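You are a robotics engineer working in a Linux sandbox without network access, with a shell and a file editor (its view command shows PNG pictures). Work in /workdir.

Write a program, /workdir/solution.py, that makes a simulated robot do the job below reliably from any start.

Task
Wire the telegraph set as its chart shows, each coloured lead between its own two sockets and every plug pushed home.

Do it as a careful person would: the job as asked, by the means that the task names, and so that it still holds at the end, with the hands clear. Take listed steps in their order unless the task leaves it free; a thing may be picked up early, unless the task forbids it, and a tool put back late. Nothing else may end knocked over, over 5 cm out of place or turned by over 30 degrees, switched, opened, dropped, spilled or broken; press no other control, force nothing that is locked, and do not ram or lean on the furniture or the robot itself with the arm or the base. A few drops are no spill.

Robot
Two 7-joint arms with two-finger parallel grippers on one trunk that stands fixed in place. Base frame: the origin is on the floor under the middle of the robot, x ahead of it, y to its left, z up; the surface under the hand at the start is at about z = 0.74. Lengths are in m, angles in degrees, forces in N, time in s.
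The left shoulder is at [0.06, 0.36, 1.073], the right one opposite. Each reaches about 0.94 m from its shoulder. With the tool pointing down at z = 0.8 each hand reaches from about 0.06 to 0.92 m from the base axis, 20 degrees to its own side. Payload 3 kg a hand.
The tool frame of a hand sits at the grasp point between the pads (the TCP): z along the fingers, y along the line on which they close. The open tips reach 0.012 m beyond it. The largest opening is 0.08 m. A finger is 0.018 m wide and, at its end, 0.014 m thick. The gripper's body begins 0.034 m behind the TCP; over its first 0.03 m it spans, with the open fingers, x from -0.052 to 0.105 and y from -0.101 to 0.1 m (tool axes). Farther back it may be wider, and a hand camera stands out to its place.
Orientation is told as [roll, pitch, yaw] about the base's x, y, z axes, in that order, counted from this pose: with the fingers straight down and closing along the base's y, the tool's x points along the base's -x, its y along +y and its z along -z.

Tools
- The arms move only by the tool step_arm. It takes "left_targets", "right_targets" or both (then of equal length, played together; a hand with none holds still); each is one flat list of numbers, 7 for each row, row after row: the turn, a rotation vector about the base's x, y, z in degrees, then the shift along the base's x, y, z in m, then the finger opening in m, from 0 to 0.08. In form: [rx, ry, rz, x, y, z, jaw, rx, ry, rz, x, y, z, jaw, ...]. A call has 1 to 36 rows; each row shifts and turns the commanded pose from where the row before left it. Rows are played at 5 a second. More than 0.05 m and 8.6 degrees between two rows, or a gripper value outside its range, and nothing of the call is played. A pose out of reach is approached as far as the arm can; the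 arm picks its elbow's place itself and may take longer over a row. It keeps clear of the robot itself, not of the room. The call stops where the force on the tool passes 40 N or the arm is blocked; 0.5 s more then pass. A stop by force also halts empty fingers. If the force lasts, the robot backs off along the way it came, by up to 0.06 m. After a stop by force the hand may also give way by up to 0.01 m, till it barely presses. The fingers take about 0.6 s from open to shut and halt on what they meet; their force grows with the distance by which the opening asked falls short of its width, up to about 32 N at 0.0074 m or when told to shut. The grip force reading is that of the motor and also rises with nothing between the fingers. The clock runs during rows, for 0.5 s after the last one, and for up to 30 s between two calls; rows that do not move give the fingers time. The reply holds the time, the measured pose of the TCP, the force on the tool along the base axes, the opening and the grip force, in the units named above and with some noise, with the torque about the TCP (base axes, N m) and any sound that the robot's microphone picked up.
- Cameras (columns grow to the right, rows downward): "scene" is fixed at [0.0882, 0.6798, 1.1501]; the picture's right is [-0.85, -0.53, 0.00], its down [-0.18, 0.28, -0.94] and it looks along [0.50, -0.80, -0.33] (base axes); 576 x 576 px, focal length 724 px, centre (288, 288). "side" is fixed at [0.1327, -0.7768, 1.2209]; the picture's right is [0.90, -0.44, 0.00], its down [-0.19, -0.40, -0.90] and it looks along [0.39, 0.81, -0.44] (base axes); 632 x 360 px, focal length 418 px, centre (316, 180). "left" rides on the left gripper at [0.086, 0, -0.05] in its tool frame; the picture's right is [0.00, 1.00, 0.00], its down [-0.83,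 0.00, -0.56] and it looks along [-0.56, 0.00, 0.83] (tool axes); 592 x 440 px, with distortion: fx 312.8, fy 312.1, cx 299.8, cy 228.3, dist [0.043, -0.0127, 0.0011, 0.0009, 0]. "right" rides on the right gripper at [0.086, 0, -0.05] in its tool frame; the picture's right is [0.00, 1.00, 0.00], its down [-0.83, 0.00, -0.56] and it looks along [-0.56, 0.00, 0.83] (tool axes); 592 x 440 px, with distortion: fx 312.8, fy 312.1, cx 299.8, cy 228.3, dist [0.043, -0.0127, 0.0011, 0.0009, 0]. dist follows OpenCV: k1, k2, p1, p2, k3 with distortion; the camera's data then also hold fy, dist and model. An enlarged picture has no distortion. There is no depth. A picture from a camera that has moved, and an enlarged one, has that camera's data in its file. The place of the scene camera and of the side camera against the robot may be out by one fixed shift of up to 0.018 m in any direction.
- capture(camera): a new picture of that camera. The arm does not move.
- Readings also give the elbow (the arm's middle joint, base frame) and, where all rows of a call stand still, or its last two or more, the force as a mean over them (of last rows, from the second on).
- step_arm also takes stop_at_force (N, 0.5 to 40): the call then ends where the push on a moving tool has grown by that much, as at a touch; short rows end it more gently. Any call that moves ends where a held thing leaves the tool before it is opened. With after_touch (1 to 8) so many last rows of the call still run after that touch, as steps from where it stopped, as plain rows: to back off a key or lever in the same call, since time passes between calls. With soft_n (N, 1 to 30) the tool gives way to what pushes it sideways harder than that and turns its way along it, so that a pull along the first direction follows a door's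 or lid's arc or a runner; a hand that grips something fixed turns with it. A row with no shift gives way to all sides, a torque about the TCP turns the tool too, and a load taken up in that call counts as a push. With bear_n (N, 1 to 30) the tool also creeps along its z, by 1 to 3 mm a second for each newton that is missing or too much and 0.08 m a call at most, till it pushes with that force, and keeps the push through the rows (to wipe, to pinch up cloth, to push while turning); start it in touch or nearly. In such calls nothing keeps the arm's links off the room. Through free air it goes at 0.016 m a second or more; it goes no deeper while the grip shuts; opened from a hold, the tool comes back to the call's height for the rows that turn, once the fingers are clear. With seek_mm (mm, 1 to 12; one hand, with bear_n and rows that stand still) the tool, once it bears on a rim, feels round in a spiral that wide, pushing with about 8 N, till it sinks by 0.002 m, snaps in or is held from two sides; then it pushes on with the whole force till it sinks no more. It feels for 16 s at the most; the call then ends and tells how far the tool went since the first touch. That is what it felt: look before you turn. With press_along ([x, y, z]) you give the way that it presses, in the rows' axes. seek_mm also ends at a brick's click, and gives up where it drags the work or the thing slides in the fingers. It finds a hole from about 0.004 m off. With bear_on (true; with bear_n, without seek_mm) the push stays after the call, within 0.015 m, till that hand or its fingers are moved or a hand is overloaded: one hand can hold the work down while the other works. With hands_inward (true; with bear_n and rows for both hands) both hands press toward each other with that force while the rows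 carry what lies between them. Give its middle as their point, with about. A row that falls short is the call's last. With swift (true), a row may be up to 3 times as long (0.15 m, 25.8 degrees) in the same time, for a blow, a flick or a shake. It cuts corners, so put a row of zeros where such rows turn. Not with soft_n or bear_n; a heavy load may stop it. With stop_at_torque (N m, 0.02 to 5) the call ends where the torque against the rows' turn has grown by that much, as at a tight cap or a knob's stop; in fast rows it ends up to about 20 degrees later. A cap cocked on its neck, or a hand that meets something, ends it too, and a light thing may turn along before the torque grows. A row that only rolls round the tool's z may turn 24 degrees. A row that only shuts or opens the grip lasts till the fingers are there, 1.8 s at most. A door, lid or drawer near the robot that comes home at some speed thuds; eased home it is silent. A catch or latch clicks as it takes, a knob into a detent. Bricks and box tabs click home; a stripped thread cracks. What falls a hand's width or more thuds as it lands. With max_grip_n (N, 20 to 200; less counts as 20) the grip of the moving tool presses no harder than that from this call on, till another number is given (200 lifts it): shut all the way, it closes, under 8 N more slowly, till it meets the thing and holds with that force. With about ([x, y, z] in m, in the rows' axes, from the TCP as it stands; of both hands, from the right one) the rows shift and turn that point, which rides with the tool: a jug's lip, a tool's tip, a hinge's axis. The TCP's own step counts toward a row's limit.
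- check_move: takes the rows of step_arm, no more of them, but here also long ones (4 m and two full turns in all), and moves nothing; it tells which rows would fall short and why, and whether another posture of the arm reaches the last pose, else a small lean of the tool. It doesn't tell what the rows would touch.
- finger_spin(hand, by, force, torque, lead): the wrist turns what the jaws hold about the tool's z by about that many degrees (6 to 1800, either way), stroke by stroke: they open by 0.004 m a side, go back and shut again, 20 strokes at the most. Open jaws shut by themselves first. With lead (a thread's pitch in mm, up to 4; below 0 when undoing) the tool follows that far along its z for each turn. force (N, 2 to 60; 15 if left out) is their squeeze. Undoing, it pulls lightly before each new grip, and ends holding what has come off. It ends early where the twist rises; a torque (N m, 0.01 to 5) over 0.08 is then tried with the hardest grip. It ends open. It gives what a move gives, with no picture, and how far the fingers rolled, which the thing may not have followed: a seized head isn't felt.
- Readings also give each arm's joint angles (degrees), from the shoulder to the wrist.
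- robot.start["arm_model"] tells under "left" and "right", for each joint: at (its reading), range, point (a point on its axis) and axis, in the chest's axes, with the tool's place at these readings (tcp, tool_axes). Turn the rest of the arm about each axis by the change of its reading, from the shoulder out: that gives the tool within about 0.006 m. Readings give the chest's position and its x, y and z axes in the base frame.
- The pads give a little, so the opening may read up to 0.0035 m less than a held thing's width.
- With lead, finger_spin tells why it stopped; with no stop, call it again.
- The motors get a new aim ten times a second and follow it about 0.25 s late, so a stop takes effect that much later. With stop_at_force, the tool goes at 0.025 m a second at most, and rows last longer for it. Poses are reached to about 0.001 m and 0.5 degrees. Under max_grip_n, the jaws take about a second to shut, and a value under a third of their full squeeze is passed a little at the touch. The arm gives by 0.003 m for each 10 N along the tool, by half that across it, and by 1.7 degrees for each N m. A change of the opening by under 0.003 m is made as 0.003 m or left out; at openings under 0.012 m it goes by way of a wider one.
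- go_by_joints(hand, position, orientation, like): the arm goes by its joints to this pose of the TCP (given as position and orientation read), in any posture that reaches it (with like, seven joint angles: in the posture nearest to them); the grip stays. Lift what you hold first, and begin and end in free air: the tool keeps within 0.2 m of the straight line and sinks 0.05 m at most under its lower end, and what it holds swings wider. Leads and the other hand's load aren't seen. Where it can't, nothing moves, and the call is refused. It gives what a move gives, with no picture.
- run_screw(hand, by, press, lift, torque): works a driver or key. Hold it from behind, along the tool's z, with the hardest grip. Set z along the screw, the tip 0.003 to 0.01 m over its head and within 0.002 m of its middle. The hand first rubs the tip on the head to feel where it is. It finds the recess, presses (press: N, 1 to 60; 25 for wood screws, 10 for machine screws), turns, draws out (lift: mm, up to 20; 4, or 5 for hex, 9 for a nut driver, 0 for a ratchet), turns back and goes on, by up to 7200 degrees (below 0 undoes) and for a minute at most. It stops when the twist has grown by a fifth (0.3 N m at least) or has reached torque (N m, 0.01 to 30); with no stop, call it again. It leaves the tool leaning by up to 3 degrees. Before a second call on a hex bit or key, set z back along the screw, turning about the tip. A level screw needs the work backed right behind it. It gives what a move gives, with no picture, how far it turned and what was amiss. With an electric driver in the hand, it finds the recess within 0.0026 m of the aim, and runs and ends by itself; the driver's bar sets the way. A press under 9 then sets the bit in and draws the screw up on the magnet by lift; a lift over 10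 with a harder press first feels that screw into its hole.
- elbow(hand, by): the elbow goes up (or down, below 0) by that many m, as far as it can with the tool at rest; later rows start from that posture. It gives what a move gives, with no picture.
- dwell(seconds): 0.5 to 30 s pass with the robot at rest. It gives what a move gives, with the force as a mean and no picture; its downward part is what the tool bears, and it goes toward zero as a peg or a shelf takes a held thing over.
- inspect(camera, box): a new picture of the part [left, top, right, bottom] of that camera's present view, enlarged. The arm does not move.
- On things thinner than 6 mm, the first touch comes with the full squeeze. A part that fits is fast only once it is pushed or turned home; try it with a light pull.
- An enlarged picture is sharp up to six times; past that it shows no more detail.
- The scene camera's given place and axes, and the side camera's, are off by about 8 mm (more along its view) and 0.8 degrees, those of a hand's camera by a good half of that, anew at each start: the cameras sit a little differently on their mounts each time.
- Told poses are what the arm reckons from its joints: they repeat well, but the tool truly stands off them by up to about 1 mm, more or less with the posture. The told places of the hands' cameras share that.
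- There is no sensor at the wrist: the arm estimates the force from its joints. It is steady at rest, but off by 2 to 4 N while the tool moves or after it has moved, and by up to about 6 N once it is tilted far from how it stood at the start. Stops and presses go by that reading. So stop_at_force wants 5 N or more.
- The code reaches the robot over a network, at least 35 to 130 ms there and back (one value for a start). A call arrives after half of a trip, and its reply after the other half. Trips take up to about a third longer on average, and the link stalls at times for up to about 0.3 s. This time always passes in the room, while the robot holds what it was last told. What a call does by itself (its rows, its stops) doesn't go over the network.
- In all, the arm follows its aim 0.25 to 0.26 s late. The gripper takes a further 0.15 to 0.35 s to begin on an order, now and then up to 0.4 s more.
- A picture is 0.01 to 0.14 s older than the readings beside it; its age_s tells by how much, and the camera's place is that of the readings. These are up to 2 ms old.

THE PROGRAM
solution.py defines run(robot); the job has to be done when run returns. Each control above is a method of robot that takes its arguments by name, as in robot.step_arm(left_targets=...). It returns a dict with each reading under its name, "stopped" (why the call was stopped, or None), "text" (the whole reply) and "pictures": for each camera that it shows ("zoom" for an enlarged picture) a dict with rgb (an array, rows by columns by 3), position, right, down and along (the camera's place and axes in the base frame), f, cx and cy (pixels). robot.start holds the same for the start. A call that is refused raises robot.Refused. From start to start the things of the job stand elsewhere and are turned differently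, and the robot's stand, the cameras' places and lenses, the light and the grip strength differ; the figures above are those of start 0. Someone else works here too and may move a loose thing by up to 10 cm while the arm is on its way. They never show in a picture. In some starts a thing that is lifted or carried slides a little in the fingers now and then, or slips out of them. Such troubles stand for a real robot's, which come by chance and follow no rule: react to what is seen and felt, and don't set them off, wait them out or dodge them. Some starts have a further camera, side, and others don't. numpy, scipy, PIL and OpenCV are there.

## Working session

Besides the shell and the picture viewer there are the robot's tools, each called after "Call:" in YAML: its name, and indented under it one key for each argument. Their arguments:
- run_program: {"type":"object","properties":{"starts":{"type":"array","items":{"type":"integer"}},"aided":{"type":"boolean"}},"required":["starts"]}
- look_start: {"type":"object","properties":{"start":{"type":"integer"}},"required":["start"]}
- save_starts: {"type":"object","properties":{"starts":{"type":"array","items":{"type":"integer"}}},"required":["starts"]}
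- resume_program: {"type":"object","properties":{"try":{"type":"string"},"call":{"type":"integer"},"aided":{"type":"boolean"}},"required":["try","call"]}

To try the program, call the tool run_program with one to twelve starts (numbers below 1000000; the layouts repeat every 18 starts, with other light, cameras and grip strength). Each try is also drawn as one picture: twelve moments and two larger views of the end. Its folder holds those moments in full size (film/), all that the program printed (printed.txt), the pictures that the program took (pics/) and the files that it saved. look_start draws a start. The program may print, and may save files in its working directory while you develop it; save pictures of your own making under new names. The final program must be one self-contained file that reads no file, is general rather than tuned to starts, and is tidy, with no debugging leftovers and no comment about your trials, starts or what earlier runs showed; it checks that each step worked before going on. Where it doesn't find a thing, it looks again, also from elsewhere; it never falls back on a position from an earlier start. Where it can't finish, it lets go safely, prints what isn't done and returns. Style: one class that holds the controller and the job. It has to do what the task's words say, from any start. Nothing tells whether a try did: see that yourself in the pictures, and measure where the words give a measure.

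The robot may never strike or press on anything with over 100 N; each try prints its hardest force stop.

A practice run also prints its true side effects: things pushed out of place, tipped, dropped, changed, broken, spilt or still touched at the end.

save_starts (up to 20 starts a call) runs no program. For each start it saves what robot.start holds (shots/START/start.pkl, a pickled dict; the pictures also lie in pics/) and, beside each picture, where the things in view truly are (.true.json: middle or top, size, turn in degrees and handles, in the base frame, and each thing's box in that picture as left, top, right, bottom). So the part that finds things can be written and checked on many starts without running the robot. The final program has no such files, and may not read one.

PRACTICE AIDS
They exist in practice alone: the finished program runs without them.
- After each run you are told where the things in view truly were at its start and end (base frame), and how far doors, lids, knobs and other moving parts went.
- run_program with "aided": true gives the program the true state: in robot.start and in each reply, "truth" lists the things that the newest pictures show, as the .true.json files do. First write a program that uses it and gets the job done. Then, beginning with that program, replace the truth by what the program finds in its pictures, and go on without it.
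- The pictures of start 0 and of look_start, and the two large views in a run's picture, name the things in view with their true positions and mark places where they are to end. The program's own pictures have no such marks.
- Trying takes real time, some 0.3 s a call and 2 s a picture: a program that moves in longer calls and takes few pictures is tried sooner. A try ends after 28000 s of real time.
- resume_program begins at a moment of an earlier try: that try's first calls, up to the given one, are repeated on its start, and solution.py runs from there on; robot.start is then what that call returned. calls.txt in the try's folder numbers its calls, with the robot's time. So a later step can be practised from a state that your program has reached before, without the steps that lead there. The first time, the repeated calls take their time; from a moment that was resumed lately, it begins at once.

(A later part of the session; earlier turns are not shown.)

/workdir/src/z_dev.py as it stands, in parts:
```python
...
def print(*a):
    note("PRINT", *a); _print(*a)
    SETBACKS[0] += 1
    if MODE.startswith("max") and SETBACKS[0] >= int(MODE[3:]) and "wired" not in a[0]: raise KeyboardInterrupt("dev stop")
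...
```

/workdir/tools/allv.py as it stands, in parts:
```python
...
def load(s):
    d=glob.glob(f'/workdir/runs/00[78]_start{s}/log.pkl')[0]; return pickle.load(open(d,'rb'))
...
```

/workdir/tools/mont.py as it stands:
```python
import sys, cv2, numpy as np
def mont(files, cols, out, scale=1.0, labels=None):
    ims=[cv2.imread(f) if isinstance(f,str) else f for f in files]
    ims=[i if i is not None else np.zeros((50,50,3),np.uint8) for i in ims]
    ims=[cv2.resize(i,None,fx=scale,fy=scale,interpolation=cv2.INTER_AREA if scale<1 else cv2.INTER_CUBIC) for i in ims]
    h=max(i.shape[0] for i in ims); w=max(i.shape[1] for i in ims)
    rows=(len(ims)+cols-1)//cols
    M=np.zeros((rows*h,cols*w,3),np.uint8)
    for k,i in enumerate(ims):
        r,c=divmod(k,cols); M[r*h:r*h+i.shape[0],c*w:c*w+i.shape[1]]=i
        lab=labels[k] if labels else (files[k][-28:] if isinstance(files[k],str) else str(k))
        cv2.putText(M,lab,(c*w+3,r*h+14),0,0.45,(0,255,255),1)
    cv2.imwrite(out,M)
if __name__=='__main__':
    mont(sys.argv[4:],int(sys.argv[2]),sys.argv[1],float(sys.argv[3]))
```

```bash
cd /workdir && sed -n 480,975p src/c_class.py
```

```text
    def close_on(self, hand, colour, pose, widths, least=0.0):
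        """Comes down at pose and grips, with the tips at least so high; the fingers have to stop within widths."""
        if self.touch_down(hand, pose, 0.0005 if least else 0.001, least):
            self.set_fingers(hand, 0.0)
            if self.grips_within(hand, widths):
                self.holding[hand], self.picked_at[hand] = colour, pose
                return
        self.failed_grips.append(pose.place)
        self.release(hand)
        raise RuntimeError(f"the grip on the {COLOURS[colour]} lead failed")

    def pick_plug(self, colour, grip):
        """Looks at the plug once more from just above it, and takes it."""
        hand, planned = grip.hand, grip.pose
        self.move({hand: [self.at_height(planned, SAFE_HEIGHT)]})
        view = self.look_closely(hand, planned.place, 0.075)
        close = self.map_table([view], planned.place - [0.07, 0.07, 0], (0.14, 0.14))
        plug = fit_plug(close, colour, planned.place + GRIP_BEHIND * heading(planned.yaw))
        slant = wrap(planned.yaw - plug.yaw)
        pose = planned._replace(place=plug.place - GRIP_BEHIND * heading(plug.yaw),
                                yaw=planned.yaw - slant + np.clip(slant, -18, 18))
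        clutter = self.clutter(close, colour, pose)
        if plug.match < 0.6 or abs(slant) > 30 or not np.isfinite(clutter):
            self.failed_grips.append(planned.place)
            raise RuntimeError(f"the {COLOURS[colour]} plug does not lie as it seemed to")
        self.close_on(hand, colour, pose, PLUG_WIDTHS, CABLE_TOP if clutter else 0.0)

    def pick(self, colour, grip, widths):
        self.move({grip.hand: [self.at_height(grip.pose, SAFE_HEIGHT)]})
        self.close_on(grip.hand, colour, grip.pose, widths)

    def carrying(self):
        """The hands that hold a lead off the table."""
        return [hand for hand in self.holding if self.height(hand) > 0.028]

    def release(self, hand):
        self.set_fingers(hand, OPENING)
        self.holding.pop(hand, None)
        self.rise([hand])

    def lay_down(self, hand, pose):
        self.touch_down(hand, pose)
        self.release(hand)

    def put_back(self):
        """Lays down what the hands hold where they took it."""
        lifted = self.carrying()
        if lifted:
            self.move({hand: [self.at_height(self.picked_at[hand], height)
                              for height in (np.clip(self.height(hand), 0.06, SAFE_HEIGHT), 0.06)] for hand in lifted},
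                      step=0.025)
        for hand in lifted:
            self.touch_down(hand, self.picked_at[hand])
        for hand in list(self.holding):
            self.release(hand)

    def draw(self, paths):
        """Moves a held lead, and puts it back if it catches.  One that has caught before is pulled a little harder."""
        colour = self.holding[next(iter(paths))]
        if not self.move(paths, guard=min(11 + 3 * self.catches[colour], 22)):
            self.catches[colour] += 1
            self.failed_grips += [self.picked_at[hand].place for hand in paths]
            self.put_back()
            raise RuntimeError(f"the {COLOURS[colour]} lead is caught")

    def laying_course(self, start, foot, way, length):
        """Poses that lift a lead till it hangs over foot, turn it about itself, and lay it out from there."""
        def over(distance, height, yaw):
            place = foot + max(distance, OVERHANG) * heading(yaw)
            return self.at_height(Pose(place, yaw, start.tilt), max(height, 0.04))

        return ([self.at_height(start, max(start.place[2] - self.table_z, 0.15))]
                + [over(0.0, LEAD + 0.04, yaw) for yaw in np.linspace(np.clip(start.yaw, -90, 90), way, 5)]
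                + [over(distance, height, way) for distance, height in LAYING_ARC * length])

    def lay_out(self, hand, length=LEAD):
        """Lifts a loose lead, so long behind the hand, clear of the others and lays it on top, its plugs free."""
        colour, side, start = self.holding[hand], SIDE[hand], self.pose(hand)
        clearance = self.clearance(colour)
        options = []
        for ahead, left, slant in product(np.arange(0.04, 0.22, 0.015), np.arange(0.1, 0.4, 0.015), range(-18, 19, 6)):
            foot, way = np.array([self.edge + ahead, side * left, self.table_z]), slant - 90.0 * side
            head = foot + LEAD * heading(way)
            cost = self.spot_cost(hand, foot, way + 180, clearance) + self.spot_cost(OTHER[hand], head, way, clearance)
            if np.isfinite(cost) and self.within_reach(hand, Pose(head, way, TILT)):
                dragged = self.table.loop_room[cells_of(self.table, foot + 0.05 * heading(way))][0]
                cost += np.exp(-dragged / 0.03) + abs(slant) / 200 + abs(foot[1] + head[1]) / 4
                options.append((cost, self.laying_course(start, foot, way, length)))
        self.move({OTHER[hand]: [self.out_of_the_way(OTHER[hand])]})
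        course = self.best_course(hand, options)
        self.draw({hand: course[:2]})
        self.move({hand: course[2:6]}, step=0.02)
        self.move({hand: course[6:7]}, guard=12)
        self.move({hand: course[7:]}, step=0.02)
        self.lay_down(hand, course[-1])
        self.uppermost, self.catches[colour], self.failed_grips = colour, 0, []

    def put_plug_down(self, hand):
        """Lays the free plug of a half-wired lead where it can be gripped again, its cable slack but not bunched."""
        colour, start = self.holding[hand], self.pose(hand)
        taker = self.hands_for(self.sockets_for(colour)[0])[0]
        anchor, = self.sockets_with(colour)
        centre = self.at_set(-0.08, SOCKET_Y[anchor], 0)
        self.picked_at[hand] = self.waiting_pose(anchor)
        clearance = self.clearance(colour)
        options = []
        for radius, way, slant in product((0.22, 0.26, 0.3, 0.33), range(0, 360, 10), range(-60, 61, 30)):
            pose = Pose(centre + radius * heading(way), wrist_yaw(hand, way + slant), TILT)
            cost = sum(self.spot_cost(one, pose.place, pose.yaw, clearance) for one in (hand, taker))
            cost += np.linalg.norm(pose.place - start.place) + abs(pose.yaw - start.yaw) / 400 + abs(slant) / 100
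            options.append((cost, [self.at_height(pose, height) for height in (SAFE_HEIGHT - 0.02, 0.06)]))
        self.move({OTHER[hand]: [self.out_of_the_way(OTHER[hand])]})
        course = self.best_course(hand, options)
        self.draw({hand: course})
        self.lay_down(hand, course[-1])

    def tip_set(self, hand):
        """Pushes on the highest part of the set till its front edge has lifted a little off the table."""
        pose = Pose(self.at_set(*DIAL) - 0.04 * self.inward, self.set_yaw, 35.0)
        self.opening[hand] = 0.012
        self.move({hand: [self.at_height(shifted(pose, -0.04 * self.inward), SAFE_HEIGHT), pose]})
        if self.move({hand: [shifted(pose, 0.04 * self.inward)]}, step=0.002, guard=6):
            raise RuntimeError("the set is not where it seemed to be")
        self.move({hand: [shifted(self.pose(hand), 0.017 * self.inward + 0.007 * UP)]}, step=0.002, guard=30)

    def free_from_set(self, lead):
        """Draws a lead out from under the set, low over the table, while the other hand tips the set off it."""
        colour, grips = lead.colour, []
        for end, hand in zip(lead.ends, SIDE):
            grips += self.cable_grips(colour, end.path[:2 * end.under_set[0]], [hand])
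            for turn in (0, 180) if end.plug else ():
                plug = end.plug._replace(yaw=end.plug.yaw + turn)
                grips += self.plug_grips(colour, plug, [hand], (TILT, 0.0), end.under_set[0] / 100 - 1)
        grip = self.best_grip(grips)
        if not grip:
            return self.relay(lead)
        hand, other = grip.hand, OTHER[grip.hand]
        self.pick(colour, grip, (CABLE_WIDTHS[0], PLUG_WIDTHS[1]))
        start = self.at_height(self.pose(hand), 0.035)
        way = max((start.place - self.set_pose[:3]) @ self.inward + 0.125, 0.05)
        try:
            self.tip_set(other)
            self.move({hand: [start, shifted(start, -way * self.inward)]}, guard=12)
            self.picked_at[hand] = self.pose(hand)
        finally:
            self.move({other: [shifted(self.pose(other), -0.025 * self.inward)]}, step=0.002)
            self.rise([other])
        self.put_back()
        self.catches[colour] = 0

    def rake(self, colour, end):
        """Draws a cable away from the set with the fingertips, next to a plug that the hand has no room at."""
        depth, aside = (self.set_pose[:3] - end.path) @ self.inward, end.path @ heading(self.set_yaw + 90)
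        for index in range(8, min(len(end.path), 50)):
            stretch = slice(max(0, index - 10), index + 10)
            nearest = depth[stretch][np.abs(aside[stretch] - aside[index]) < 0.018].min()
            start = Pose(end.path[index] + self.inward * (depth[index] - nearest + 0.013), self.set_yaw, 15.0)
            if nearest < 0.043 or not np.isfinite(self.clutter(self.table, colour, start)):
                continue
            if self.table.plug_room[cells_of(self.table, spread(start.place, start.yaw, FINGERS))].min() < 0.005:
                continue
            grip = self.best_grip(Grip(-side * start.place[1], hand, start) for hand, side in SIDE.items())
            if grip:
                hand, stroke = grip.hand, np.clip(0.13 - depth[index], 0.04, 0.1)
                self.opening[hand] = 0.0
                self.move({hand: [self.at_height(start, SAFE_HEIGHT)]})
                if self.touch_down(hand, start, 0.0005):
                    self.move({hand: [shifted(self.pose(hand), -stroke * self.inward)]}, guard=15)
                    self.move({hand: [shifted(self.pose(hand), 0.008 * self.inward + 0.03 * UP)]})
                self.rise([hand])
                return True
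        return False

    def take_loose(self, lead):
        """Grips a loose lead by a plug, or else by its cable, and gives the grip; or rakes it and gives None."""
        colour = lead.colour
        grip = self.best_grip(grip for end in lead.ends if end.plug
                              for grip in self.plug_grips(colour, end.plug, SIDE, (TILT, 0.0), 1.5 * end.in_loop))
        if grip:
            self.pick_plug(colour, grip)
            return grip
        gaps = distance_to(self.table.bulky & (self.table.labels != colour))
        ends = sorted(lead.ends, key=lambda end: -gaps[cells_of(self.table, end.path[0] - 0.06 * self.inward)][0])
        if any(self.rake(colour, end) for end in ends if end.cramped):
            return None
        grip = self.best_grip(grip for end in lead.ends for grip in self.cable_grips(colour, end.path, SIDE))
        if grip:
            self.pick(colour, grip, CABLE_WIDTHS)
        elif not any(self.rake(colour, end) for end in ends):
            raise RuntimeError(f"the {COLOURS[colour]} lead cannot be gripped anywhere")
        return grip

    def relay(self, lead):
        """Takes a loose lead out from among the others and lays it out anew."""
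        grip = self.take_loose(lead)
        if grip:
            ahead = min(np.linalg.norm(end.path[0] - grip.pose.place) for end in lead.ends)
            self.lay_out(grip.hand, max(LEAD - ahead, LEAD / 2))

    # ------------------------------------------------------------------------------ plugging in

    def waiting_pose(self, socket, side=0):
        """A place above the table, in front of a socket or a hand's width to one side of it."""
        pose = Pose(self.at_set(-0.15, SOCKET_Y[socket] + 0.28 * side, 0), self.set_yaw, TILT)
        return self.at_height(pose, SAFE_HEIGHT)

    def lift_by_both_plugs(self):
        """Lifts the lead up and back, past the loops of wired leads, which slip off it and end up beneath it."""
        middle = np.clip(np.mean([self.pose(hand).place[1] for hand in SIDE]), -0.15, 0.15) - self.set_pose[1]
        lifted, turned = {}, {}
        for hand, side in SIDE.items():
            lifted[hand] = [shifted(self.pose(hand), 0.05 * UP - 0.03 * self.inward),
                            Pose(self.at_set(-0.25, middle + 0.215 * side, 0.22), self.set_yaw + 80.0 * side, TILT)]
            turned[hand] = [Pose(self.at_set(-0.2, middle + 0.15 * side, 0.22), self.set_yaw, TILT)]
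        self.draw(lifted)
        self.move(turned, step=0.025)

    def lift_by_one_plug(self, hand, socket):
        pose, goal = self.pose(hand), self.waiting_pose(socket)
        way = (goal.place - pose.place) * [1, 1, 0]
        clear = self.at_height(shifted(pose, way * 0.05 / max(np.linalg.norm(way), 0.05)), SAFE_HEIGHT)
        self.move({OTHER[hand]: [self.out_of_the_way(OTHER[hand])]})
        self.draw({hand: [shifted(pose, 0.02 * UP), clear, goal]})

    def held_plug(self, hand):
        """Front of the held plug's barrel and its pitch, in the hand's frame."""
        if not self.grips_within(hand, PLUG_WIDTHS):
            raise RuntimeError("the plug has slipped in the fingers")
        view = self.look_closely(hand, self.pose(hand).place - 0.008 * UP, 0.028)
        view.told_centre, view.told_axes = self.camera[hand]
        view.hand_turn = np.eye(3)
        view = remounted(view, self.mount[hand])
        front, pitch, match = fit_held_plug(view, self.table_chroma[hand], self.holding[hand])
        if match < 0.7 or not -36 < pitch < -3 or not 0.008 < front[0] < 0.028:
            raise RuntimeError("the plug sits badly in the fingers")
        return front, pitch

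    def aim_at(self, hand, socket):
        """Brings the plug before its socket and gives the socket's place as this hand's camera sees it."""
        other = OTHER[hand]
        aside = self.waiting_pose(socket, SIDE[other]) if other in self.holding else self.out_of_the_way(other)
        to_partner = SOCKET_Y[socket ^ 1] - SOCKET_Y[socket]
        first, second = (Pose(self.at_set(-0.07, SOCKET_Y[socket] + to_partner * share, 0.07), self.set_yaw, TILT)
                         for share in (0.5, -0.5))
        approach = {hand: [self.waiting_pose(socket), first], other: [aside, aside]}
        home = Pose(self.at_set(-0.01, SOCKET_Y[socket], 0.01), self.set_yaw, TILT)
        if not self.can_move({hand: [*approach[hand], home], other: [aside] * 3}):
            raise RuntimeError(f"the {hand} hand does not reach {SOCKET_NAMES[socket]}")
        for paths in (approach, {hand: [second]}):
            self.move(paths, step=0.025)
            set_pose, (rings,) = self.fit_set([self.look(hand)], 0.007, [0.002, 0.003, 0.002, 0.3, 0.1])
            if socket in rings:
                return socket_places(set_pose)[socket]
        raise RuntimeError(f"{SOCKET_NAMES[socket]} is not to be seen")

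    def push_home(self, hand, place, front):
        """Pushes the held plug into the socket at place, feeling for the hole if need be; tells if it is home."""
        idle = np.array(self.readings[hand + "_ft_force"])

        def gap():
            return (place - self.pose(hand).place - self.turn(hand).apply(front)) @ self.inward

        def push():
            return (idle - self.readings[hand + "_ft_force"]) @ self.inward

        if gap() > PIN - 0.003:
            self.move({hand: [shifted(self.pose(hand), (gap() - PIN + 0.006) * self.inward)]}, step=0.001, guard=9)
        if gap() > PIN - 0.0028:
            self.nudge(hand, bear_n=8, seek_mm=5, press_along=self.inward.tolist())
        for _ in range(16):
            if "snap" in self.readings["text"] or gap() < -0.003 or push() > (30 if gap() < 0.009 else 16):
                break
            self.nudge(hand, 0.0015 * self.inward)
        home = "snap" in self.readings["text"] or gap() < 0.0005
        if home:
            self.nudge(hand, 0.001 * self.inward)
        self.nudge(hand, -ARM_GIVE * max(push() - 3, 0.0) * self.inward)
        return home and self.grips_within(hand, PLUG_WIDTHS)

    def insert(self, hand, socket):
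        for _ in range(3):
            place = self.aim_at(hand, socket)
            front, pitch = self.held_plug(hand)
            level = Pose(place, self.set_yaw, np.clip(-pitch, 10.0, 31.0))
            tip = front + PIN * pitched(pitch)
            ready = shifted(level, -turn_of(level).apply(tip) - 0.004 * self.inward)
            approach = [shifted(ready, 0.05 * UP - 0.021 * self.inward), shifted(ready, -0.014 * self.inward), ready]
            there = self.move({hand: approach}, guard=10) and self.move({hand: [ready]}, guard=10)
            home = there and self.push_home(hand, place, front)
            back = shifted(self.pose(hand), -0.03 * self.inward)
            stuck = not home and not self.move({hand: [back]}, step=0.002, guard=13) and there
            if home or stuck:
                self.plugged.add(socket)
                return self.release(hand)
            self.rise([hand])
        raise RuntimeError(f"the plug does not go into {SOCKET_NAMES[socket]}")

    def wire(self, lead):
        """Lifts a lead by its loose plugs and pushes them home, first the one that is the easier to reach."""
        sockets = self.sockets_for(lead.colour)
        for end in lead.ends:
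            self.pick_plug(lead.colour, end.grip)
        jobs = [(end.grip.hand, socket) for end, socket in zip(lead.ends, sockets)]
        if lead.half_wired:
            self.lift_by_one_plug(*jobs[0])
        else:
            self.lift_by_both_plugs()
        self.uppermost, self.failed_grips = lead.colour, []
        for hand, socket in sorted(jobs, key=lambda job: -SIDE[job[0]] * self.at_set(0, SOCKET_Y[job[1]], 0)[1]):
            self.insert(hand, socket)

    def take_plugged(self, socket, gap=0.0):
        """Grips a plug that stands in its socket, so far from home; gives the hand."""
        hand = self.hands_for(socket)[0]
        pose = Pose(self.at_set(-gap - BARREL / 2 - GRIP_BEHIND, SOCKET_Y[socket], 0.007), self.set_yaw, TILT)
        above = shifted(pose, 0.05 * turn_of(pose).apply(UP) - 0.01 * self.inward)
        self.opening[hand] = OPENING
        self.move({hand: [self.at_height(above, SAFE_HEIGHT)], OTHER[hand]: [self.out_of_the_way(OTHER[hand])]})
        if self.move({hand: [above, pose]}, guard=10) and self.move({hand: [pose]}, guard=10):
            self.set_fingers(hand, 0.0)
            if self.grips_within(hand, PLUG_WIDTHS):
                return hand
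        self.release(hand)
        raise RuntimeError(f"the plug in {SOCKET_NAMES[socket]} cannot be gripped")

    def unplug(self, lead):
        """Starts a half-wired lead afresh: draws its plug out again and lays the lead out."""
        socket, = self.sockets_with(lead.colour)
        hand = self.take_plugged(socket)
        if not self.move({hand: [shifted(self.pose(hand), -0.03 * self.inward)]}, step=0.003, guard=28):
            self.release(hand)
            raise RuntimeError(f"the plug does not come out of {SOCKET_NAMES[socket]}")
        self.plugged.remove(socket)
        self.holding[hand], self.picked_at[hand] = lead.colour, self.waiting_pose(socket)
        self.move({hand: [shifted(self.pose(hand), 0.05 * UP - 0.02 * self.inward)]}, guard=15)
        self.lay_out(hand)

    def push_again(self, socket, gap):
        self.pushed_again[socket] += 1
        hand = self.take_plugged(socket, gap)
        place = self.at_set(0, SOCKET_Y[socket], 0)
        self.push_home(hand, place, self.turn(hand).inv().apply(place - gap * self.inward - self.pose(hand).place))
        self.release(hand)

    def plug_gaps(self):
        """Looks down on the sockets; gives for each plug that shows how far it stands from its place."""
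        targets = {hand: self.at_set(-0.015, 0.14 * side, 0) for hand, side in SIDE.items()}
        self.move({hand: [self.aimed(hand, target, 0.27, self.set_yaw, 80.0)] for hand, target in targets.items()})
        gaps = {}
        for (hand, target), sockets in zip(targets.items(), (range(4), range(4, 8))):
            close = self.map_table([self.look_closely(hand, target, 0.15)], target - [0.12, 0.16, 0], (0.24, 0.32))
            for socket in sockets:
                home = self.at_set(-BARREL / 2, SOCKET_Y[socket], 0)
                plug = fit_plug(close, self.wanted[socket], home - 0.003 * self.inward)
                if plug.match > 0.6 and abs(wrap(plug.yaw - self.set_yaw)) < 15:
                    gaps[socket] = (home - plug.place) @ self.inward
        return gaps

    def check_plugs(self):
        """Gives the plugs that stand out of the row, each with its gap, and notes the sockets that are empty."""
        gaps = self.plug_gaps()
        if len(gaps) < 5:
            self.set_pose = self.search_for_set()
            gaps = self.plug_gaps()
        if len(gaps) < 5:
            raise RuntimeError("too few plugs show to check them")
        slope, offset, *_ = theilslopes(list(gaps.values()), SOCKET_Y[list(gaps)], method="joint")
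        self.set_pose = self.set_pose + [*(-offset * self.inward), np.degrees(slope), 0.0]
        if len(gaps) < 8:
            for view in self.view_set():
                self.plugged -= set(find_rings(view, self.set_pose, set(range(8)) - set(gaps), 0.007))
        gaps = {socket: gap - offset - slope * SOCKET_Y[socket] for socket, gap in gaps.items()}
        return {socket: gap for socket, gap in gaps.items() if gap > 0.0016}

    # ------------------------------------------------------------------------------ the job

    def exposure(self, lead, other):
        """How many of a lead's loose plugs the other lead would be likely to cover once it is wired."""
        ys = SOCKET_Y[np.equal(self.wanted, other.colour)]
        depth, half_width = (CABLE - np.ptp(ys)) / 2 + 0.06, np.ptp(ys) / 2 + 0.015
        arc = np.linspace(0, np.pi, 30)
        loop = np.column_stack([-depth * np.sin(arc) ** 0.5, ys.mean() + half_width * np.cos(arc), 0 * arc])
        gaps = [np.linalg.norm((set_points(self.set_pose, loop) - end.path[0])[:, :2], axis=1) for end in lead.ends]
        return np.exp(-(np.min(gaps, axis=1) / 0.05) ** 2).sum()

    def is_ready(self, lead):
        """Whether a lead can be lifted by its plugs as it lies, without getting entangled."""
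        grips = [end.grip for end in lead.ends]
        if not all(grips) or lead.trapped or self.catches[lead.colour]:
            return False
        if lead.half_wired:
            return True
        free = lead.colour == self.uppermost or not (lead.covered or any(end.in_loop for end in lead.ends))
        return free and np.linalg.norm(grips[0].pose.place - grips[1].pose.place) > 0.36

    def urgency(self, lead, leads):
        """Sort key of the leads: those that must come early go first, then those with the least in their way."""
        ready, uppermost, moves = self.is_ready(lead), lead.colour == self.uppermost, self.rearranged[lead.colour]
        early = 15 * lead.half_wired + 9 * (uppermost and ready)
        if not self.plugged and moves < 3:
            early += 40 * lead.trapped + 7 * any(end.cramped for end in lead.ends)
        covered = 0 if uppermost else len(lead.covered)
        trouble = sum(end.grip.cost if end.grip else 1.5 for end in lead.ends) + 2 * (not ready)
        harm = sum(self.exposure(other, lead) - self.exposure(lead, other) for other in leads if other is not lead)
        return 10 * covered + trouble + harm + 3 * max(0, moves - 3) - early

    def find_leads(self):
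        """Surveys the table, from other places too if a plug does not show; gives the leads in their order."""
        surveys = []
        for shift in ((0, 0, 0), (0.08, 0, 0.04), (-0.06, 0, 0.08)):
            leads = self.survey(shift)
            missing = len(self.free_sockets()) - sum(end.plug is not None for lead in leads for end in lead.ends)
            surveys.append((missing, self.table, leads))
            if not missing:
                break
        _, self.table, leads = min(surveys, key=lambda survey: survey[0])
        if not leads:
            raise RuntimeError("the remaining leads are not to be seen")
        return sorted(leads, key=lambda lead: self.urgency(lead, leads))

    def next_lead(self):
        """Takes one step on one lead."""
        lead = self.find_leads()[0]
        if self.is_ready(lead):
            return self.wire(lead)
        self.rearranged[lead.colour] += 1
        if lead.half_wired:
            return self.unplug(lead)
        return self.free_from_set(lead) if lead.trapped else self.relay(lead)

    def step(self):
        """Does the next thing that needs doing; tells whether the job is done."""
        if self.edge is None:
            self.calibrate()
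        if not self.wanted:
            self.find_chart()
        if self.free_sockets():
            self.check_set()
            self.next_lead()
            return False
        proud = self.check_plugs()
        for socket, gap in proud.items():
            self.push_again(socket, gap)
        return not proud and not self.free_sockets()

    def stow(self):
        """After a setback, lays down what the hands hold so that it can be taken again."""
        for hand in list(self.holding):
            if self.readings[hand + "_opening"] < CABLE_WIDTHS[0]:
                self.release(hand)
        if self.carrying():
            self.rise(self.carrying())
            if len(self.holding) == 1:
                (hand, colour), = self.holding.items()
                (self.put_plug_down if self.sockets_with(colour) else self.lay_out)(hand)

    def let_go(self):
        """Lowers whatever the hands still hold right where they are, opens them and lifts them clear."""
        for hand in self.carrying():
            self.move({hand: [self.at_height(self.pose(hand), 0.02)]}, guard=8)
        self.holding = {}
        for hand in SIDE:
            if abs(self.readings[hand + "_opening"] - OPENING) > 0.004:
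                self.set_fingers(hand, OPENING)
        self.opening = dict.fromkeys(SIDE, OPENING)
        self.rise(SIDE)

    def attempt(self, action):
        try:
            return action()
        except (RuntimeError, self.robot.Refused) as trouble:
            print(f"setback: {trouble}")
            return None

    def run(self):
        for _ in range(MOST_STEPS):
            done = self.attempt(self.step)
            for tidying in (self.stow, self.put_back, self.let_go):
                self.attempt(tidying)
            if done:
                break
        self.attempt(self.park)
        if done:
            print("all four leads are wired as the chart shows, and every plug is home")
        elif self.free_sockets():
            print("not done; sockets without a plug:", [SOCKET_NAMES[socket] for socket in self.free_sockets()])
        else:
            print("not done; not every plug was seen to be home")


def run(robot):
    Wiring(robot).run()
```

```bash
cd /workdir && cat src/z_dev.py; cat tools/build.py; cat tools/tr.sh; cat tools/ed.py; cat tools/pic.py; cat tools/r2.py; ls
```

```text
# ================================================================================== development hooks
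import pickle, time, traceback, functools, sys
np.set_printoptions(precision=4, suppress=True, linewidth=200)
MODE = "@MODE@"
TRACE = []
def note(*a):
    TRACE.append(" ".join(str(x) for x in a))
class Recorder:
    def __init__(self, robot):
        self._r = robot; self.Refused = robot.Refused; self.start = robot.start; self.log = [("start", {}, self.pack(robot.start))]; self.t = 0
    @staticmethod
    def pack(reply):
        out = dict(reply)
        if reply.get("pictures"):
            out["pictures"] = {k: {**p, "rgb": cv2.imencode(".png", np.ascontiguousarray(p["rgb"]))[1]} for k, p in reply["pictures"].items()}
        return out
    def __getattr__(self, name):
        def call(**k):
            reply = getattr(self._r, name)(**k)
            self.log.append((name, k, self.pack(reply))); self.t = reply.get("time", self.t)
            if name == "step_arm":
                hs = [h for h in SIDE if h + "_targets" in k]; opt = {a: b for a, b in k.items() if not a.endswith("targets") and a != "press_along"}
                extra = [l for l in reply["text"].split("\n") if not l.startswith(("time", "left_", "right_", "chest", "left joints", "right joints", "truth", "stopped"))]
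                note(f"      #{len(self.log)-1} t{self.t}", opt or "", *[f"{h[0]} {reply[h+'_position']} {reply[h+'_orientation']} F{reply[h+'_ft_force']} o{reply[h+'_opening']}" for h in hs], reply["stopped"] or "", *extra)
            elif name == "check_move":
                if "short" in reply["text"]: note("      check:", reply["text"][:130])
            else: note(f"      #{len(self.log)-1} {name} {k}")
            return reply
        return call
def brief(x):
    if isinstance(x, SimpleNamespace):
        if hasattr(x, "ends"): return f"<{COLOURS[x.colour]} cov{x.covered or ''} {'TRAPPED' if x.trapped else ''} " + " ".join(brief(e) for e in x.ends) + ">"
        if hasattr(x, "plug"): return f"[{x.path[0,:2].round(3)} " + (f"{x.plug.yaw:.0f} m{x.plug.match:.2f}" if x.plug else "noplug") + f" L{len(x.path)*5} " + (f"{x.grip.hand[0]} {x.grip.cost:.2f}" if x.grip else "NOGRIP") + (" loop" if x.in_loop else "") + "]"
        return "."
    if isinstance(x, (list, tuple)): return "(" + ", ".join(brief(e) for e in x) + ")"
    if isinstance(x, dict): return "{" + " ".join(f"{k}:{brief(v)}" for k, v in x.items()) + "}"
    if isinstance(x, float): return f"{x:.4g}"
    return str(x)
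def traced(f, name):
    @functools.wraps(f)
    def g(*a, **k):
        if name not in QUIET: note(">", name, brief(a[1:] if isinstance(a[0], Wiring) else a))
        t = time.process_time()
        try: r = f(*a, **k)
        except Exception as e:
            note("!", name, repr(e)); raise
        if name == "best_course": note("< course", brief(r[1]), brief(r[-1]), "cost", sorted(round(float(o[0]), 2) for o in a[2])[:3], len(a[2]))
        elif r is not None: note("<", name, brief(r), f"{time.process_time()-t:.1f}s")
        if name == "calibrate": note("mount", {h: (m * np.repeat([1e3, 57.3], 3)).round(2) for h, m in a[0].mount.items()}, a[0].table_z, a[0].table_chroma, 'edge', a[0].edge)
        return r
    return g
QUIET = {"fit_set", "search_set", "fit_held_plug", "read_chart", "touch_down", "survey", "held_plug", "aim_at", "push_home", "best_course", "put_back", "plug_gaps"}
for n in "calibrate check_set fit_set survey wire relay lay_out free_from_set tip_set unplug rake put_back put_plug_down pick_plug pick insert aim_at push_home touch_down check_plugs plug_gaps push_again lift_by_both_plugs lift_by_one_plug best_course".split():
    setattr(Wiring, n, traced(getattr(Wiring, n), n))
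for n in "search_set read_chart fit_held_plug".split(): globals()[n] = traced(globals()[n], n)
_print = print
SETBACKS = [0]
def print(*a):
    note("PRINT", *a); _print(*a)
    SETBACKS[0] += 1
    if MODE.startswith("max") and SETBACKS[0] >= int(MODE[3:]) and "wired" not in a[0]: raise KeyboardInterrupt("dev stop")
STATE = "@STATE@"
SNAPS = {}
def state_of(job):
    s = {k: v for k, v in vars(job).items() if k not in ("robot", "table", "step", "look", "move", "views", "readings")}
    s["picked_at"] = {}
    s["pictures"] = {h: {**p, "rgb": np.zeros(p["rgb"].shape, np.uint8)} for h, p in job.pictures.items() if h in SIDE}
    return s
def run(robot):
    rec = Recorder(robot)
    if STATE:
        import base64, zlib
        job = Wiring.__new__(Wiring); vars(job).update(pickle.loads(zlib.decompress(base64.b64decode(STATE)))); job.robot = rec
        job.readings = robot.start if "left_position" in robot.start else rec.dwell(seconds=0.5)
    else: job = Wiring(rec)
    step = job.step
    def snap_step():
        SNAPS[len(rec.log) - 1] = pickle.dumps(state_of(job)); note("== step at", len(rec.log) - 1)
        if len(SNAPS) > 20: raise KeyboardInterrupt("dev stop")
        return step()
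    job.step = snap_step
    try:
        if "experiment" in globals(): experiment(job, rec)
        elif MODE == "look":
            job.calibrate(); job.find_chart(); job.check_set(); job.survey()
        else: job.run()
    except KeyboardInterrupt: pass
    except BaseException:
        note(traceback.format_exc()); _print(traceback.format_exc()[-700:])
    finally:
        open("trace.txt", "w").write("\n".join(TRACE) + "\n"); pickle.dump(rec.log, open("log.pkl", "wb")); pickle.dump(SNAPS, open("snaps.pkl", "wb"))
        _print("steps:", " ".join(l.split()[1] for l in TRACE if l.startswith("> ") and l.split()[1] in ("wire", "rake", "relay", "tip_set", "unplug", "put_plug_down", "push_again", "pick")))
# build.py MODE [run:call [experiment.py]]
import sys, os, pickle, base64, zlib, py_compile
sys.path.insert(0,'/workdir/tools')
mode=sys.argv[1]
src="".join(open(f"/workdir/src/{n}.py").read() for n in ("a_head","b_table","c_class"))
if mode!="final":
    state=""
    if len(sys.argv)>2 and sys.argv[2]!='-':
        run,n=sys.argv[2].split(':'); n=int(n)
        if os.path.exists(f'/workdir/runs/{run}/snaps.pkl'):
            sn=pickle.load(open(f'/workdir/runs/{run}/snaps.pkl','rb')); s=pickle.loads(sn[max([k for k in sn if 0<k<=n] or [min(k for k in sn if k>0)])])
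            if not [k for k in sn if 0<k<=n]:
                s['uppermost']=None; s['failed_grips']=[]; s['plugged']=set(); s['catches'].clear(); s['rearranged'].clear()
            import r2, types
            j=types.SimpleNamespace(plugged=set(),set_pose=s['set_pose']); r2.state_at(j,run,n); s['set_pose']=j.set_pose; s['plugged']|=j.plugged
        else:
            import r2, numpy as np
            job=r2.prep(run); r2.state_at(job,run,n)
            s={k:v for k,v in vars(job).items() if k not in ("robot","table","look","move","views","readings")}
            s["pictures"]={h:{**p,"rgb":np.zeros(p["rgb"].shape,np.uint8)} for h,p in job.pictures.items() if h in ("left","right")}
        print('state',s['set_pose'],s['plugged'])
        state=base64.b64encode(zlib.compress(pickle.dumps(s))).decode()
    src+=open("/workdir/src/z_dev.py").read().replace("@MODE@",mode).replace("@STATE@",state)
    if len(sys.argv)>3: src+="\n"+open(sys.argv[3]).read()
open("/workdir/solution.py","w").write(src)
py_compile.compile("/workdir/solution.py",doraise=True)
#!/bin/bash
# compact trace: tr.sh RUN [from [to]]
cd /workdir; python3 - "$@" <<'PY'
import sys,re
run=sys.argv[1]; last=0; out=[]; lo=int(sys.argv[2]) if len(sys.argv)>2 else 0; hi=int(sys.argv[3]) if len(sys.argv)>3 else 1e9
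for l in open(f'runs/{run}/trace.txt'):
    l=l.rstrip()
    m=re.match(r'      #(\d+)',l)
    if m: last=int(m.group(1))
    if not lo<=last<=hi: continue
    if m:
        if 'seek_mm' in l: out.append(f'   #{last} SEEK '+re.sub(r'.*went since','went',l)[:80])
        elif 'stopped' in l and "force': 6" not in l: out.append(f'   #{last} STOP '+re.sub(r' +',' ',re.sub(r'stopped in.*: the|; the commanded.*|stop_at_force|force on the tool changed.*','',l[12:]))[:200])
        continue
    if l.startswith(('      check','edge','> check_set','< touch_down','> calibrate','< rake','mount','< search','< read','! ','< fit_set','== step','< aim_at','< push_home True','> lift_by','> pick_plug','> lay_out')): continue
    l=re.sub(r'np.int64','',l); l=re.sub(r' +',' ',l); l=l.replace('[ ','[').replace(' ]',']').replace('cov ','')
    if l.startswith('< survey'): l=re.sub(r' m0\.9\d| L4[789]\d| \d\.\ds$','',l)
    if l.startswith('> ') and '<' in l: l=l[:l.index('[')]
    if l.startswith('> rake'): l=l[:30]
    if l.startswith('< fit_held'):
        if float(l.split(',')[-1].split(')')[0])>1.0: continue
    out.append(f'#{last} '+l[:400])
print('\n'.join(out))
PY
import re
class F:
    def __init__(s,n): s.p=f'/workdir/src/{n}.py'; s.s=open(s.p).read()
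    def rep(s,a,b):
        assert s.s.count(a)==1,(s.s.count(a),a); s.s=s.s.replace(a,b); return s
    def fun(s,name,new):
        m=re.search(r'^( *)(@staticmethod\n *)?def '+name+r'\(.*?(?=^\n*(?:\1| {0,4})(?:def |class |@|# ----)|\Z)',s.s,re.S|re.M) 
        ind=m.group(1)
        m=re.search(r'^'+ind+r'(@staticmethod\n *)?def '+name+r'\(.*?\n(?=\n+ {0,'+str(len(ind))+r'}\S|\Z)',s.s,re.S|re.M)
        s.s=s.s[:m.start()]+new.lstrip('\n')+s.s[m.end():]; return s
    def save(s): open(s.p,'w').write(s.s)
# montage of logged pictures by call number: pic.py cols scale run:idx ...
import sys; sys.path.insert(0,'/workdir/tools')
import pickle, cv2
from mont import mont
ims=[];labs=[]
for a in sys.argv[3:]:
    run,*ks=a.split(':'); log=pickle.load(open(f'/workdir/runs/{run}/log.pkl','rb'))
    for k in ks:
        p=list(log[int(k)][2]['pictures'].values())[0]
        ims.append(cv2.imdecode(p['rgb'],1)[...,::-1].copy()); labs.append(f'{run} #{k}')
mont(ims,int(sys.argv[1]),'/workdir/tmp/m.png',float(sys.argv[2]),labs)
# rectified views of the surveys of a run, by the call number of the survey's end: r2.py run:n:n
import sys,re; sys.path.insert(0,'/workdir/tools')
from replay import *
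def prep(run):
    job=C.Wiring(Replay(run)); keep_views(job)
    job.calibrate(); job.find_chart()
    job.move=lambda *a,**k: True; job.park=lambda: None
    return job
def state_at(job,run,n):
    last=0; job.plugged=set(); inset=False
    for l in open(f'/workdir/runs/{run}/trace.txt'):
        m=re.match(r'      #(\d+)',l)
        if m: last=int(m.group(1))
        if last>n: break
        if l.startswith('> insert'): s=int(l.split(',')[1].strip(' )\n')); inset=False
        if l.startswith('< push_home True'): job.plugged.add(s)
        if l.startswith('> check_set'): inset=True
        if l.startswith('< fit_set') and inset: job.set_pose=np.array(l[l.index('[')+1:l.index(']')].split(),float)
def redo(job,run,n):
    state_at(job,run,n)
    log=job.robot.log; i=n
    while not (log[i][0]=='capture' and log[i][1]['camera']=='left'): i-=1
    job.robot.i=i-1
    leads=job.survey()
    a,b=[top_rgb(job,v) for v in job.views[-2:]]
    m=int(620-job.set_pose[1]/2*1000)
    rgb=a.copy(); rgb[:,m:]=b[:,m:]
    return leads,rgb,draw_table(job,leads)
if __name__=='__main__':
    rows=[]; both='-l' in sys.argv
    for a in sys.argv[1:]:
        if a=='-l': continue
        run,*ks=a.split(':')
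        job=prep(run)
        for k in map(int,ks):
            leads,rgb,lab=redo(job,run,k)
            rgb=rgb[110:530,90:-90].copy(); cv2.putText(rgb,f'{run} #{k}',(5,410),0,0.7,(255,255,255),2)
            rows+= [rgb,lab[110:530,90:-90]] if both else [rgb]
    if len(rows)%2: rows.append(0*rows[0])
    cv2.imwrite('/workdir/tmp/o.png',cv2.resize(np.vstack([np.hstack(rows[i:i+2]) for i in range(0,len(rows),2)]),None,fx=0.72,fy=0.72,interpolation=cv2.INTER_AREA))
__pycache__
pics
runs
shots
solution.py
src
start0
tmp
tools
```

```bash
cd /workdir && tools/tr.sh 028_start26 380 | cut -c1-260 | head -70; cat tools/replay.py
```

```text
#399 < survey (<blue [[0.492 0.158] 90 l -0.03] [[0.492 -0.312] -87 r -0.06]>)
#399 > wire (<blue 
#417 > insert (right, 7)
#435 > insert (left, 5)
   #442 STOP 804.0 {'': 9} l [0.6741, -0.18, 0.7801] [0.0, -17.3, -7.6] F[-1.9, -0.3, 0.8] o0.0129 
   #443 SEEK went the first touch: [0.0049, -0.0001, -0.0001]
#454 > check_plugs ()
#455 PRINT setback: the left arm fell short
#456 > check_plugs ()
#457 PRINT setback: the left arm fell short
#458 > check_plugs ()
#459 PRINT setback: the left arm fell short
#460 > check_plugs ()
#461 PRINT setback: the left arm fell short
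#462 > check_plugs ()
#463 PRINT setback: the left arm fell short
#464 > check_plugs ()
#465 PRINT setback: the left arm fell short
#466 > check_plugs ()
#467 PRINT setback: the left arm fell short
#468 > check_plugs ()
#469 PRINT setback: the left arm fell short
#470 > check_plugs ()
#471 PRINT setback: the left arm fell short
import sys, pickle, cv2, numpy as np, types, os
np.set_printoptions(precision=4, suppress=True, linewidth=200)
def core():
    m = types.ModuleType("core")
    src = "".join(open(f"/workdir/src/{n}.py").read() for n in ("a_head", "b_table", "c_class"))
    open("/workdir/tmp/core.py", "w").write(src)
    exec(compile(src, "/workdir/tmp/core.py", "exec"), m.__dict__)
    return m
C = core()
def unpack(reply):
    out = dict(reply)
    if reply.get("pictures"):
        out["pictures"] = {k: {**p, "rgb": cv2.imdecode(p["rgb"], 1)} for k, p in reply["pictures"].items()}
    return out
class End(BaseException): pass
class Replay:
    class Refused(Exception): pass
    def __init__(self, run):
        self.log = pickle.load(open(f"/workdir/runs/{run}/log.pkl", "rb")); self.i = 0
        self.start = unpack(self.log[0][2])
    def __getattr__(self, name):
        def call(**k):
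            if name == "check_move":
                for n, kk, r in self.log:
                    if n == name and kk.keys() == k.keys() and all(len(kk[a]) == len(k[a]) and np.allclose(kk[a], k[a], atol=1e-3) for a in k): return r
                return {"text": "every row is in reach"}
            while True:
                self.i += 1
                if self.i >= len(self.log): raise End()
                if self.log[self.i][0] == name: return unpack(self.log[self.i][2])
        return call
BGR = np.array([[40, 40, 255], [0, 220, 255], [40, 200, 40], [255, 90, 30], [70, 70, 70]], np.uint8)
def flip(im): return np.ascontiguousarray(im[::-1, ::-1])
def draw_table(job, leads=(), views=None):
    t = job.table
    im = BGR[t.labels].copy()
    im[(t.labels < 0) & ~t.open] = (20, 20, 20)
    if hasattr(t, "room"):
        im[(t.room == 0) & (t.labels < 0) & t.open] = (160, 0, 160)
        im[(t.set_room == 0) & (t.labels < 0)] = (60, 20, 60)
        im[max(0,int((job.edge - t.corner[0]) / C.CELL))] = 255
    def px(p): return tuple(int(v) for v in ((np.asarray(p) - t.corner)[:2] / C.CELL)[::-1])
    for lead in leads:
        for end in lead.ends:
            for p in end.path[::2]: cv2.circle(im, px(p), 1, (255, 255, 255), -1)
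            if end.plug:
                cv2.circle(im, px(end.plug.place), 16, (255, 255, 255), 1)
                cv2.line(im, px(end.plug.place), px(end.plug.place + 0.04 * C.heading(end.plug.yaw)), (255, 255, 255), 1)
            if end.grip:
                for p in C.spread(end.grip.pose.place, end.grip.pose.yaw, C.FINGERS): im[px(p)[::-1]] = (255, 255, 0)
    return flip(im)
def top_rgb(job, view, corner=None, shape=None):
    t = job.table
    corner = t.corner if corner is None else corner; shape = shape or t.labels.shape
    return flip(C.rectify(view, view.rgb, corner, [0, C.CELL, 0], [C.CELL, 0, 0], shape[::-1])[..., ::-1])
def keep_views(job):
    job.views = []
    look = job.look
    def g(*a, **k):
        v = look(*a, **k); job.views.append(v); return v
    job.look = g
```

```bash
cd /workdir && tools/tr.sh 028_start29 | cut -c1-420 | head -70
```

```text
#30 < survey (<red [[0.498 0.272] 88 l 0.10] [[0.482 -0.198] -92 NOGRIP]>, <yellow [[0.35 0.096] 101 l 1.07] [[0.364 -0.374] -88 r -0.07]>, <green [[0.336 0.286] 91 l -0.06] [[0.336 -0.184] -94 r 1.03]>, <blue [[0.452 0.146] 86 l -0.03] [[0.418 -0.324] -94 r -0.06]>)
#30 > relay (<red 
#46 < course ([0.4489 0.305 1.2598], 88.1, -0.1) ([0.3985 -0.2119 0.7798], -96, -0.1) cost [0.81, 0.84, 0.87] 558
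#65 < survey (<red [[0.46 0.244] 66 l -0.05] [[0.398 -0.212] -97 r -0.04]>, <yellow [[0.35 0.096] 101 l 1.08] [[0.364 -0.374] -88 r -0.07]>, <green [[0.336 0.286] 90 l -0.06] [[0.336 -0.184] -94 r 1.03]>, <blue [[0.452 0.146] 86 l -0.03] [[0.418 -0.326] -94 r -0.06]>)
#65 > wire (<red 
#89 > insert (left, 1)
#110 > insert (right, 2)
#139 < survey (<yellow [[0.348 0.096] 100 l 1.08] [[0.364 -0.373] -88 r -0.07]>, <green [[0.336 0.286] 91 l -0.06] [[0.336 -0.185] -93 r 1.03]>, <blue [[0.452 0.146] 86 l -0.03 loop] [[0.42 -0.324] -94 r -0.06]>)
#139 > wire (<yellow 
#147 PRINT setback: the yellow plug does not lie as it seemed to
#155 < survey (<yellow [[0.348 0.096] 101 l 2.07] [[0.364 -0.376] -89 r -0.07]>, <green [[0.336 0.286] 91 l -0.06] [[0.338 -0.184] -94 r 1.03]>, <blue [[0.452 0.146] 86 l -0.03 loop] [[0.418 -0.326] -94 r -0.06]>)
#155 > wire (<green 
#177 > insert (left, 0)
   #184 STOP 275.1 {'': 9} l [0.5624, 0.1947, 0.7823] [0.0, -12.0, -3.6] F[1.1, -2.2, 0.3] o0.0125 
   #185 SEEK went the first touch: [0.0079, -0.0001, 0.0005]
#194 > insert (right, 4)
#224 < survey (<yellow [[0.35 0.096] 99 l -0.02] [[0.364 -0.376] -89 r -0.07]>, <blue [[0.452 0.146] 86 NOGRIP loop] [[0.42 -0.324] -94 r -0.06]>)
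#224 > wire (<yellow 
#229 PRINT setback: the yellow plug does not lie as it seemed to
#237 < survey (<yellow [[0.35 0.096] 99 l 0.98] [[0.364 -0.376] -88 r -0.07]>, <blue [[0.452 0.146] 86 NOGRIP loop] [[0.418 -0.323] -94 r -0.06]>)
#237 > wire (<yellow 
#242 PRINT setback: the yellow plug does not lie as it seemed to
#251 < survey (<yellow [[0.35 0.096] 99 NOGRIP] [[0.364 -0.376] -88 r -0.07]>, <blue [[0.452 0.146] 85 NOGRIP loop] [[0.42 -0.323] -94 r -0.06]>)
#251 > relay (<yellow 
#262 < course ([0.3588 -0.275 1.2598], -88.2, 12.1) ([0.357 0.2437 0.7798], 90, 12.1) cost [0.06, 0.07, 0.08] 635
#281 < survey (<yellow [[0.356 0.248] 88 l -0.05] [[0.368 -0.222] -90 r -0.04]>, <blue [[0.452 0.146] 85 NOGRIP loop] [[0.42 -0.326] -93 r -0.06]>)
#281 > wire (<yellow 
#300 > insert (right, 6)
#319 > insert (left, 3)
   #326 STOP 518.3 {'': 9} l [0.5505, 0.0063, 0.7801] [0.0, -20.2, -3.7] F[-1.8, -1.8, -1.1] o0.0127 
   #327 SEEK went the first touch: [0.0061, -0.0001, 0.0]
#347 < survey (<blue [[0.452 0.146] 85 NOGRIP loop] [[0.42 -0.326] -94 r -0.06]>)
#347 > relay (<blue 
#357 < course ([0.357 -0.305 1.2598], -90, 11.9) ([0.357 0.2134 0.7798], 90, 11.9) cost [0.18, 0.18, 0.19] 636
#376 < survey (<blue [[0.358 0.218] 90 l -0.04] [[0.354 -0.253] -89 r -0.05]>)
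#376 > wire (<blue 
#394 > insert (right, 7)
#414 > insert (left, 5)
   #422 SEEK went the first touch: [0.0078, 0.0008, 0.0002]
#433 > check_plugs ()
#436 < plug_gaps {0:-0.001491 1:-0.001458 2:-0.001251 3:-0.001123 4:-0.001059 5:-0.001165 6:-0.001015 7:-0.001129} 0.4s
#436 < check_plugs {} 0.4s
#440 PRINT all four leads are wired as the chart shows, and every plug is home
```

```bash
cd /workdir && grep -n "inspect" runs/028_start29/trace.txt | sed -n 1,14p; python3 - <<'E'
import pickle
log=pickle.load(open('/workdir/runs/028_start29/log.pkl','rb'))
print([(i,l[0]) for i,l in enumerate(log) if l[0]=='inspect' and 140<i<245])
E
```

```text
29:      #23 inspect {'camera': 'right', 'box': [134, 104, 472, 358]}
44:      #40 inspect {'camera': 'left', 'box': [197, 78, 396, 228]}
80:      #75 inspect {'camera': 'left', 'box': [186, 22, 406, 187]}
89:      #82 inspect {'camera': 'right', 'box': [190, 26, 415, 195]}
104:      #93 inspect {'camera': 'left', 'box': [201, 271, 379, 404]}
129:      #114 inspect {'camera': 'right', 'box': [215, 293, 401, 432]}
164:      #147 inspect {'camera': 'left', 'box': [185, 21, 405, 186]}
183:      #163 inspect {'camera': 'left', 'box': [186, 21, 406, 186]}
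192:      #170 inspect {'camera': 'right', 'box': [192, 27, 416, 195]}
207:      #181 inspect {'camera': 'left', 'box': [201, 271, 379, 404]}
228:      #198 inspect {'camera': 'right', 'box': [215, 293, 401, 432]}
264:      #229 inspect {'camera': 'left', 'box': [184, 23, 405, 188]}
283:      #242 inspect {'camera': 'left', 'box': [185, 20, 406, 186]}
303:      #256 inspect {'camera': 'right', 'box': [192, 26, 417, 195]}
[(147, 'inspect'), (163, 'inspect'), (170, 'inspect'), (181, 'inspect'), (198, 'inspect'), (229, 'inspect'), (242, 'inspect')]
```

```bash
cd /workdir && python3 tools/pic.py 2 0.9 028_start29:147:229:242:163
```

```text
(no output)
```

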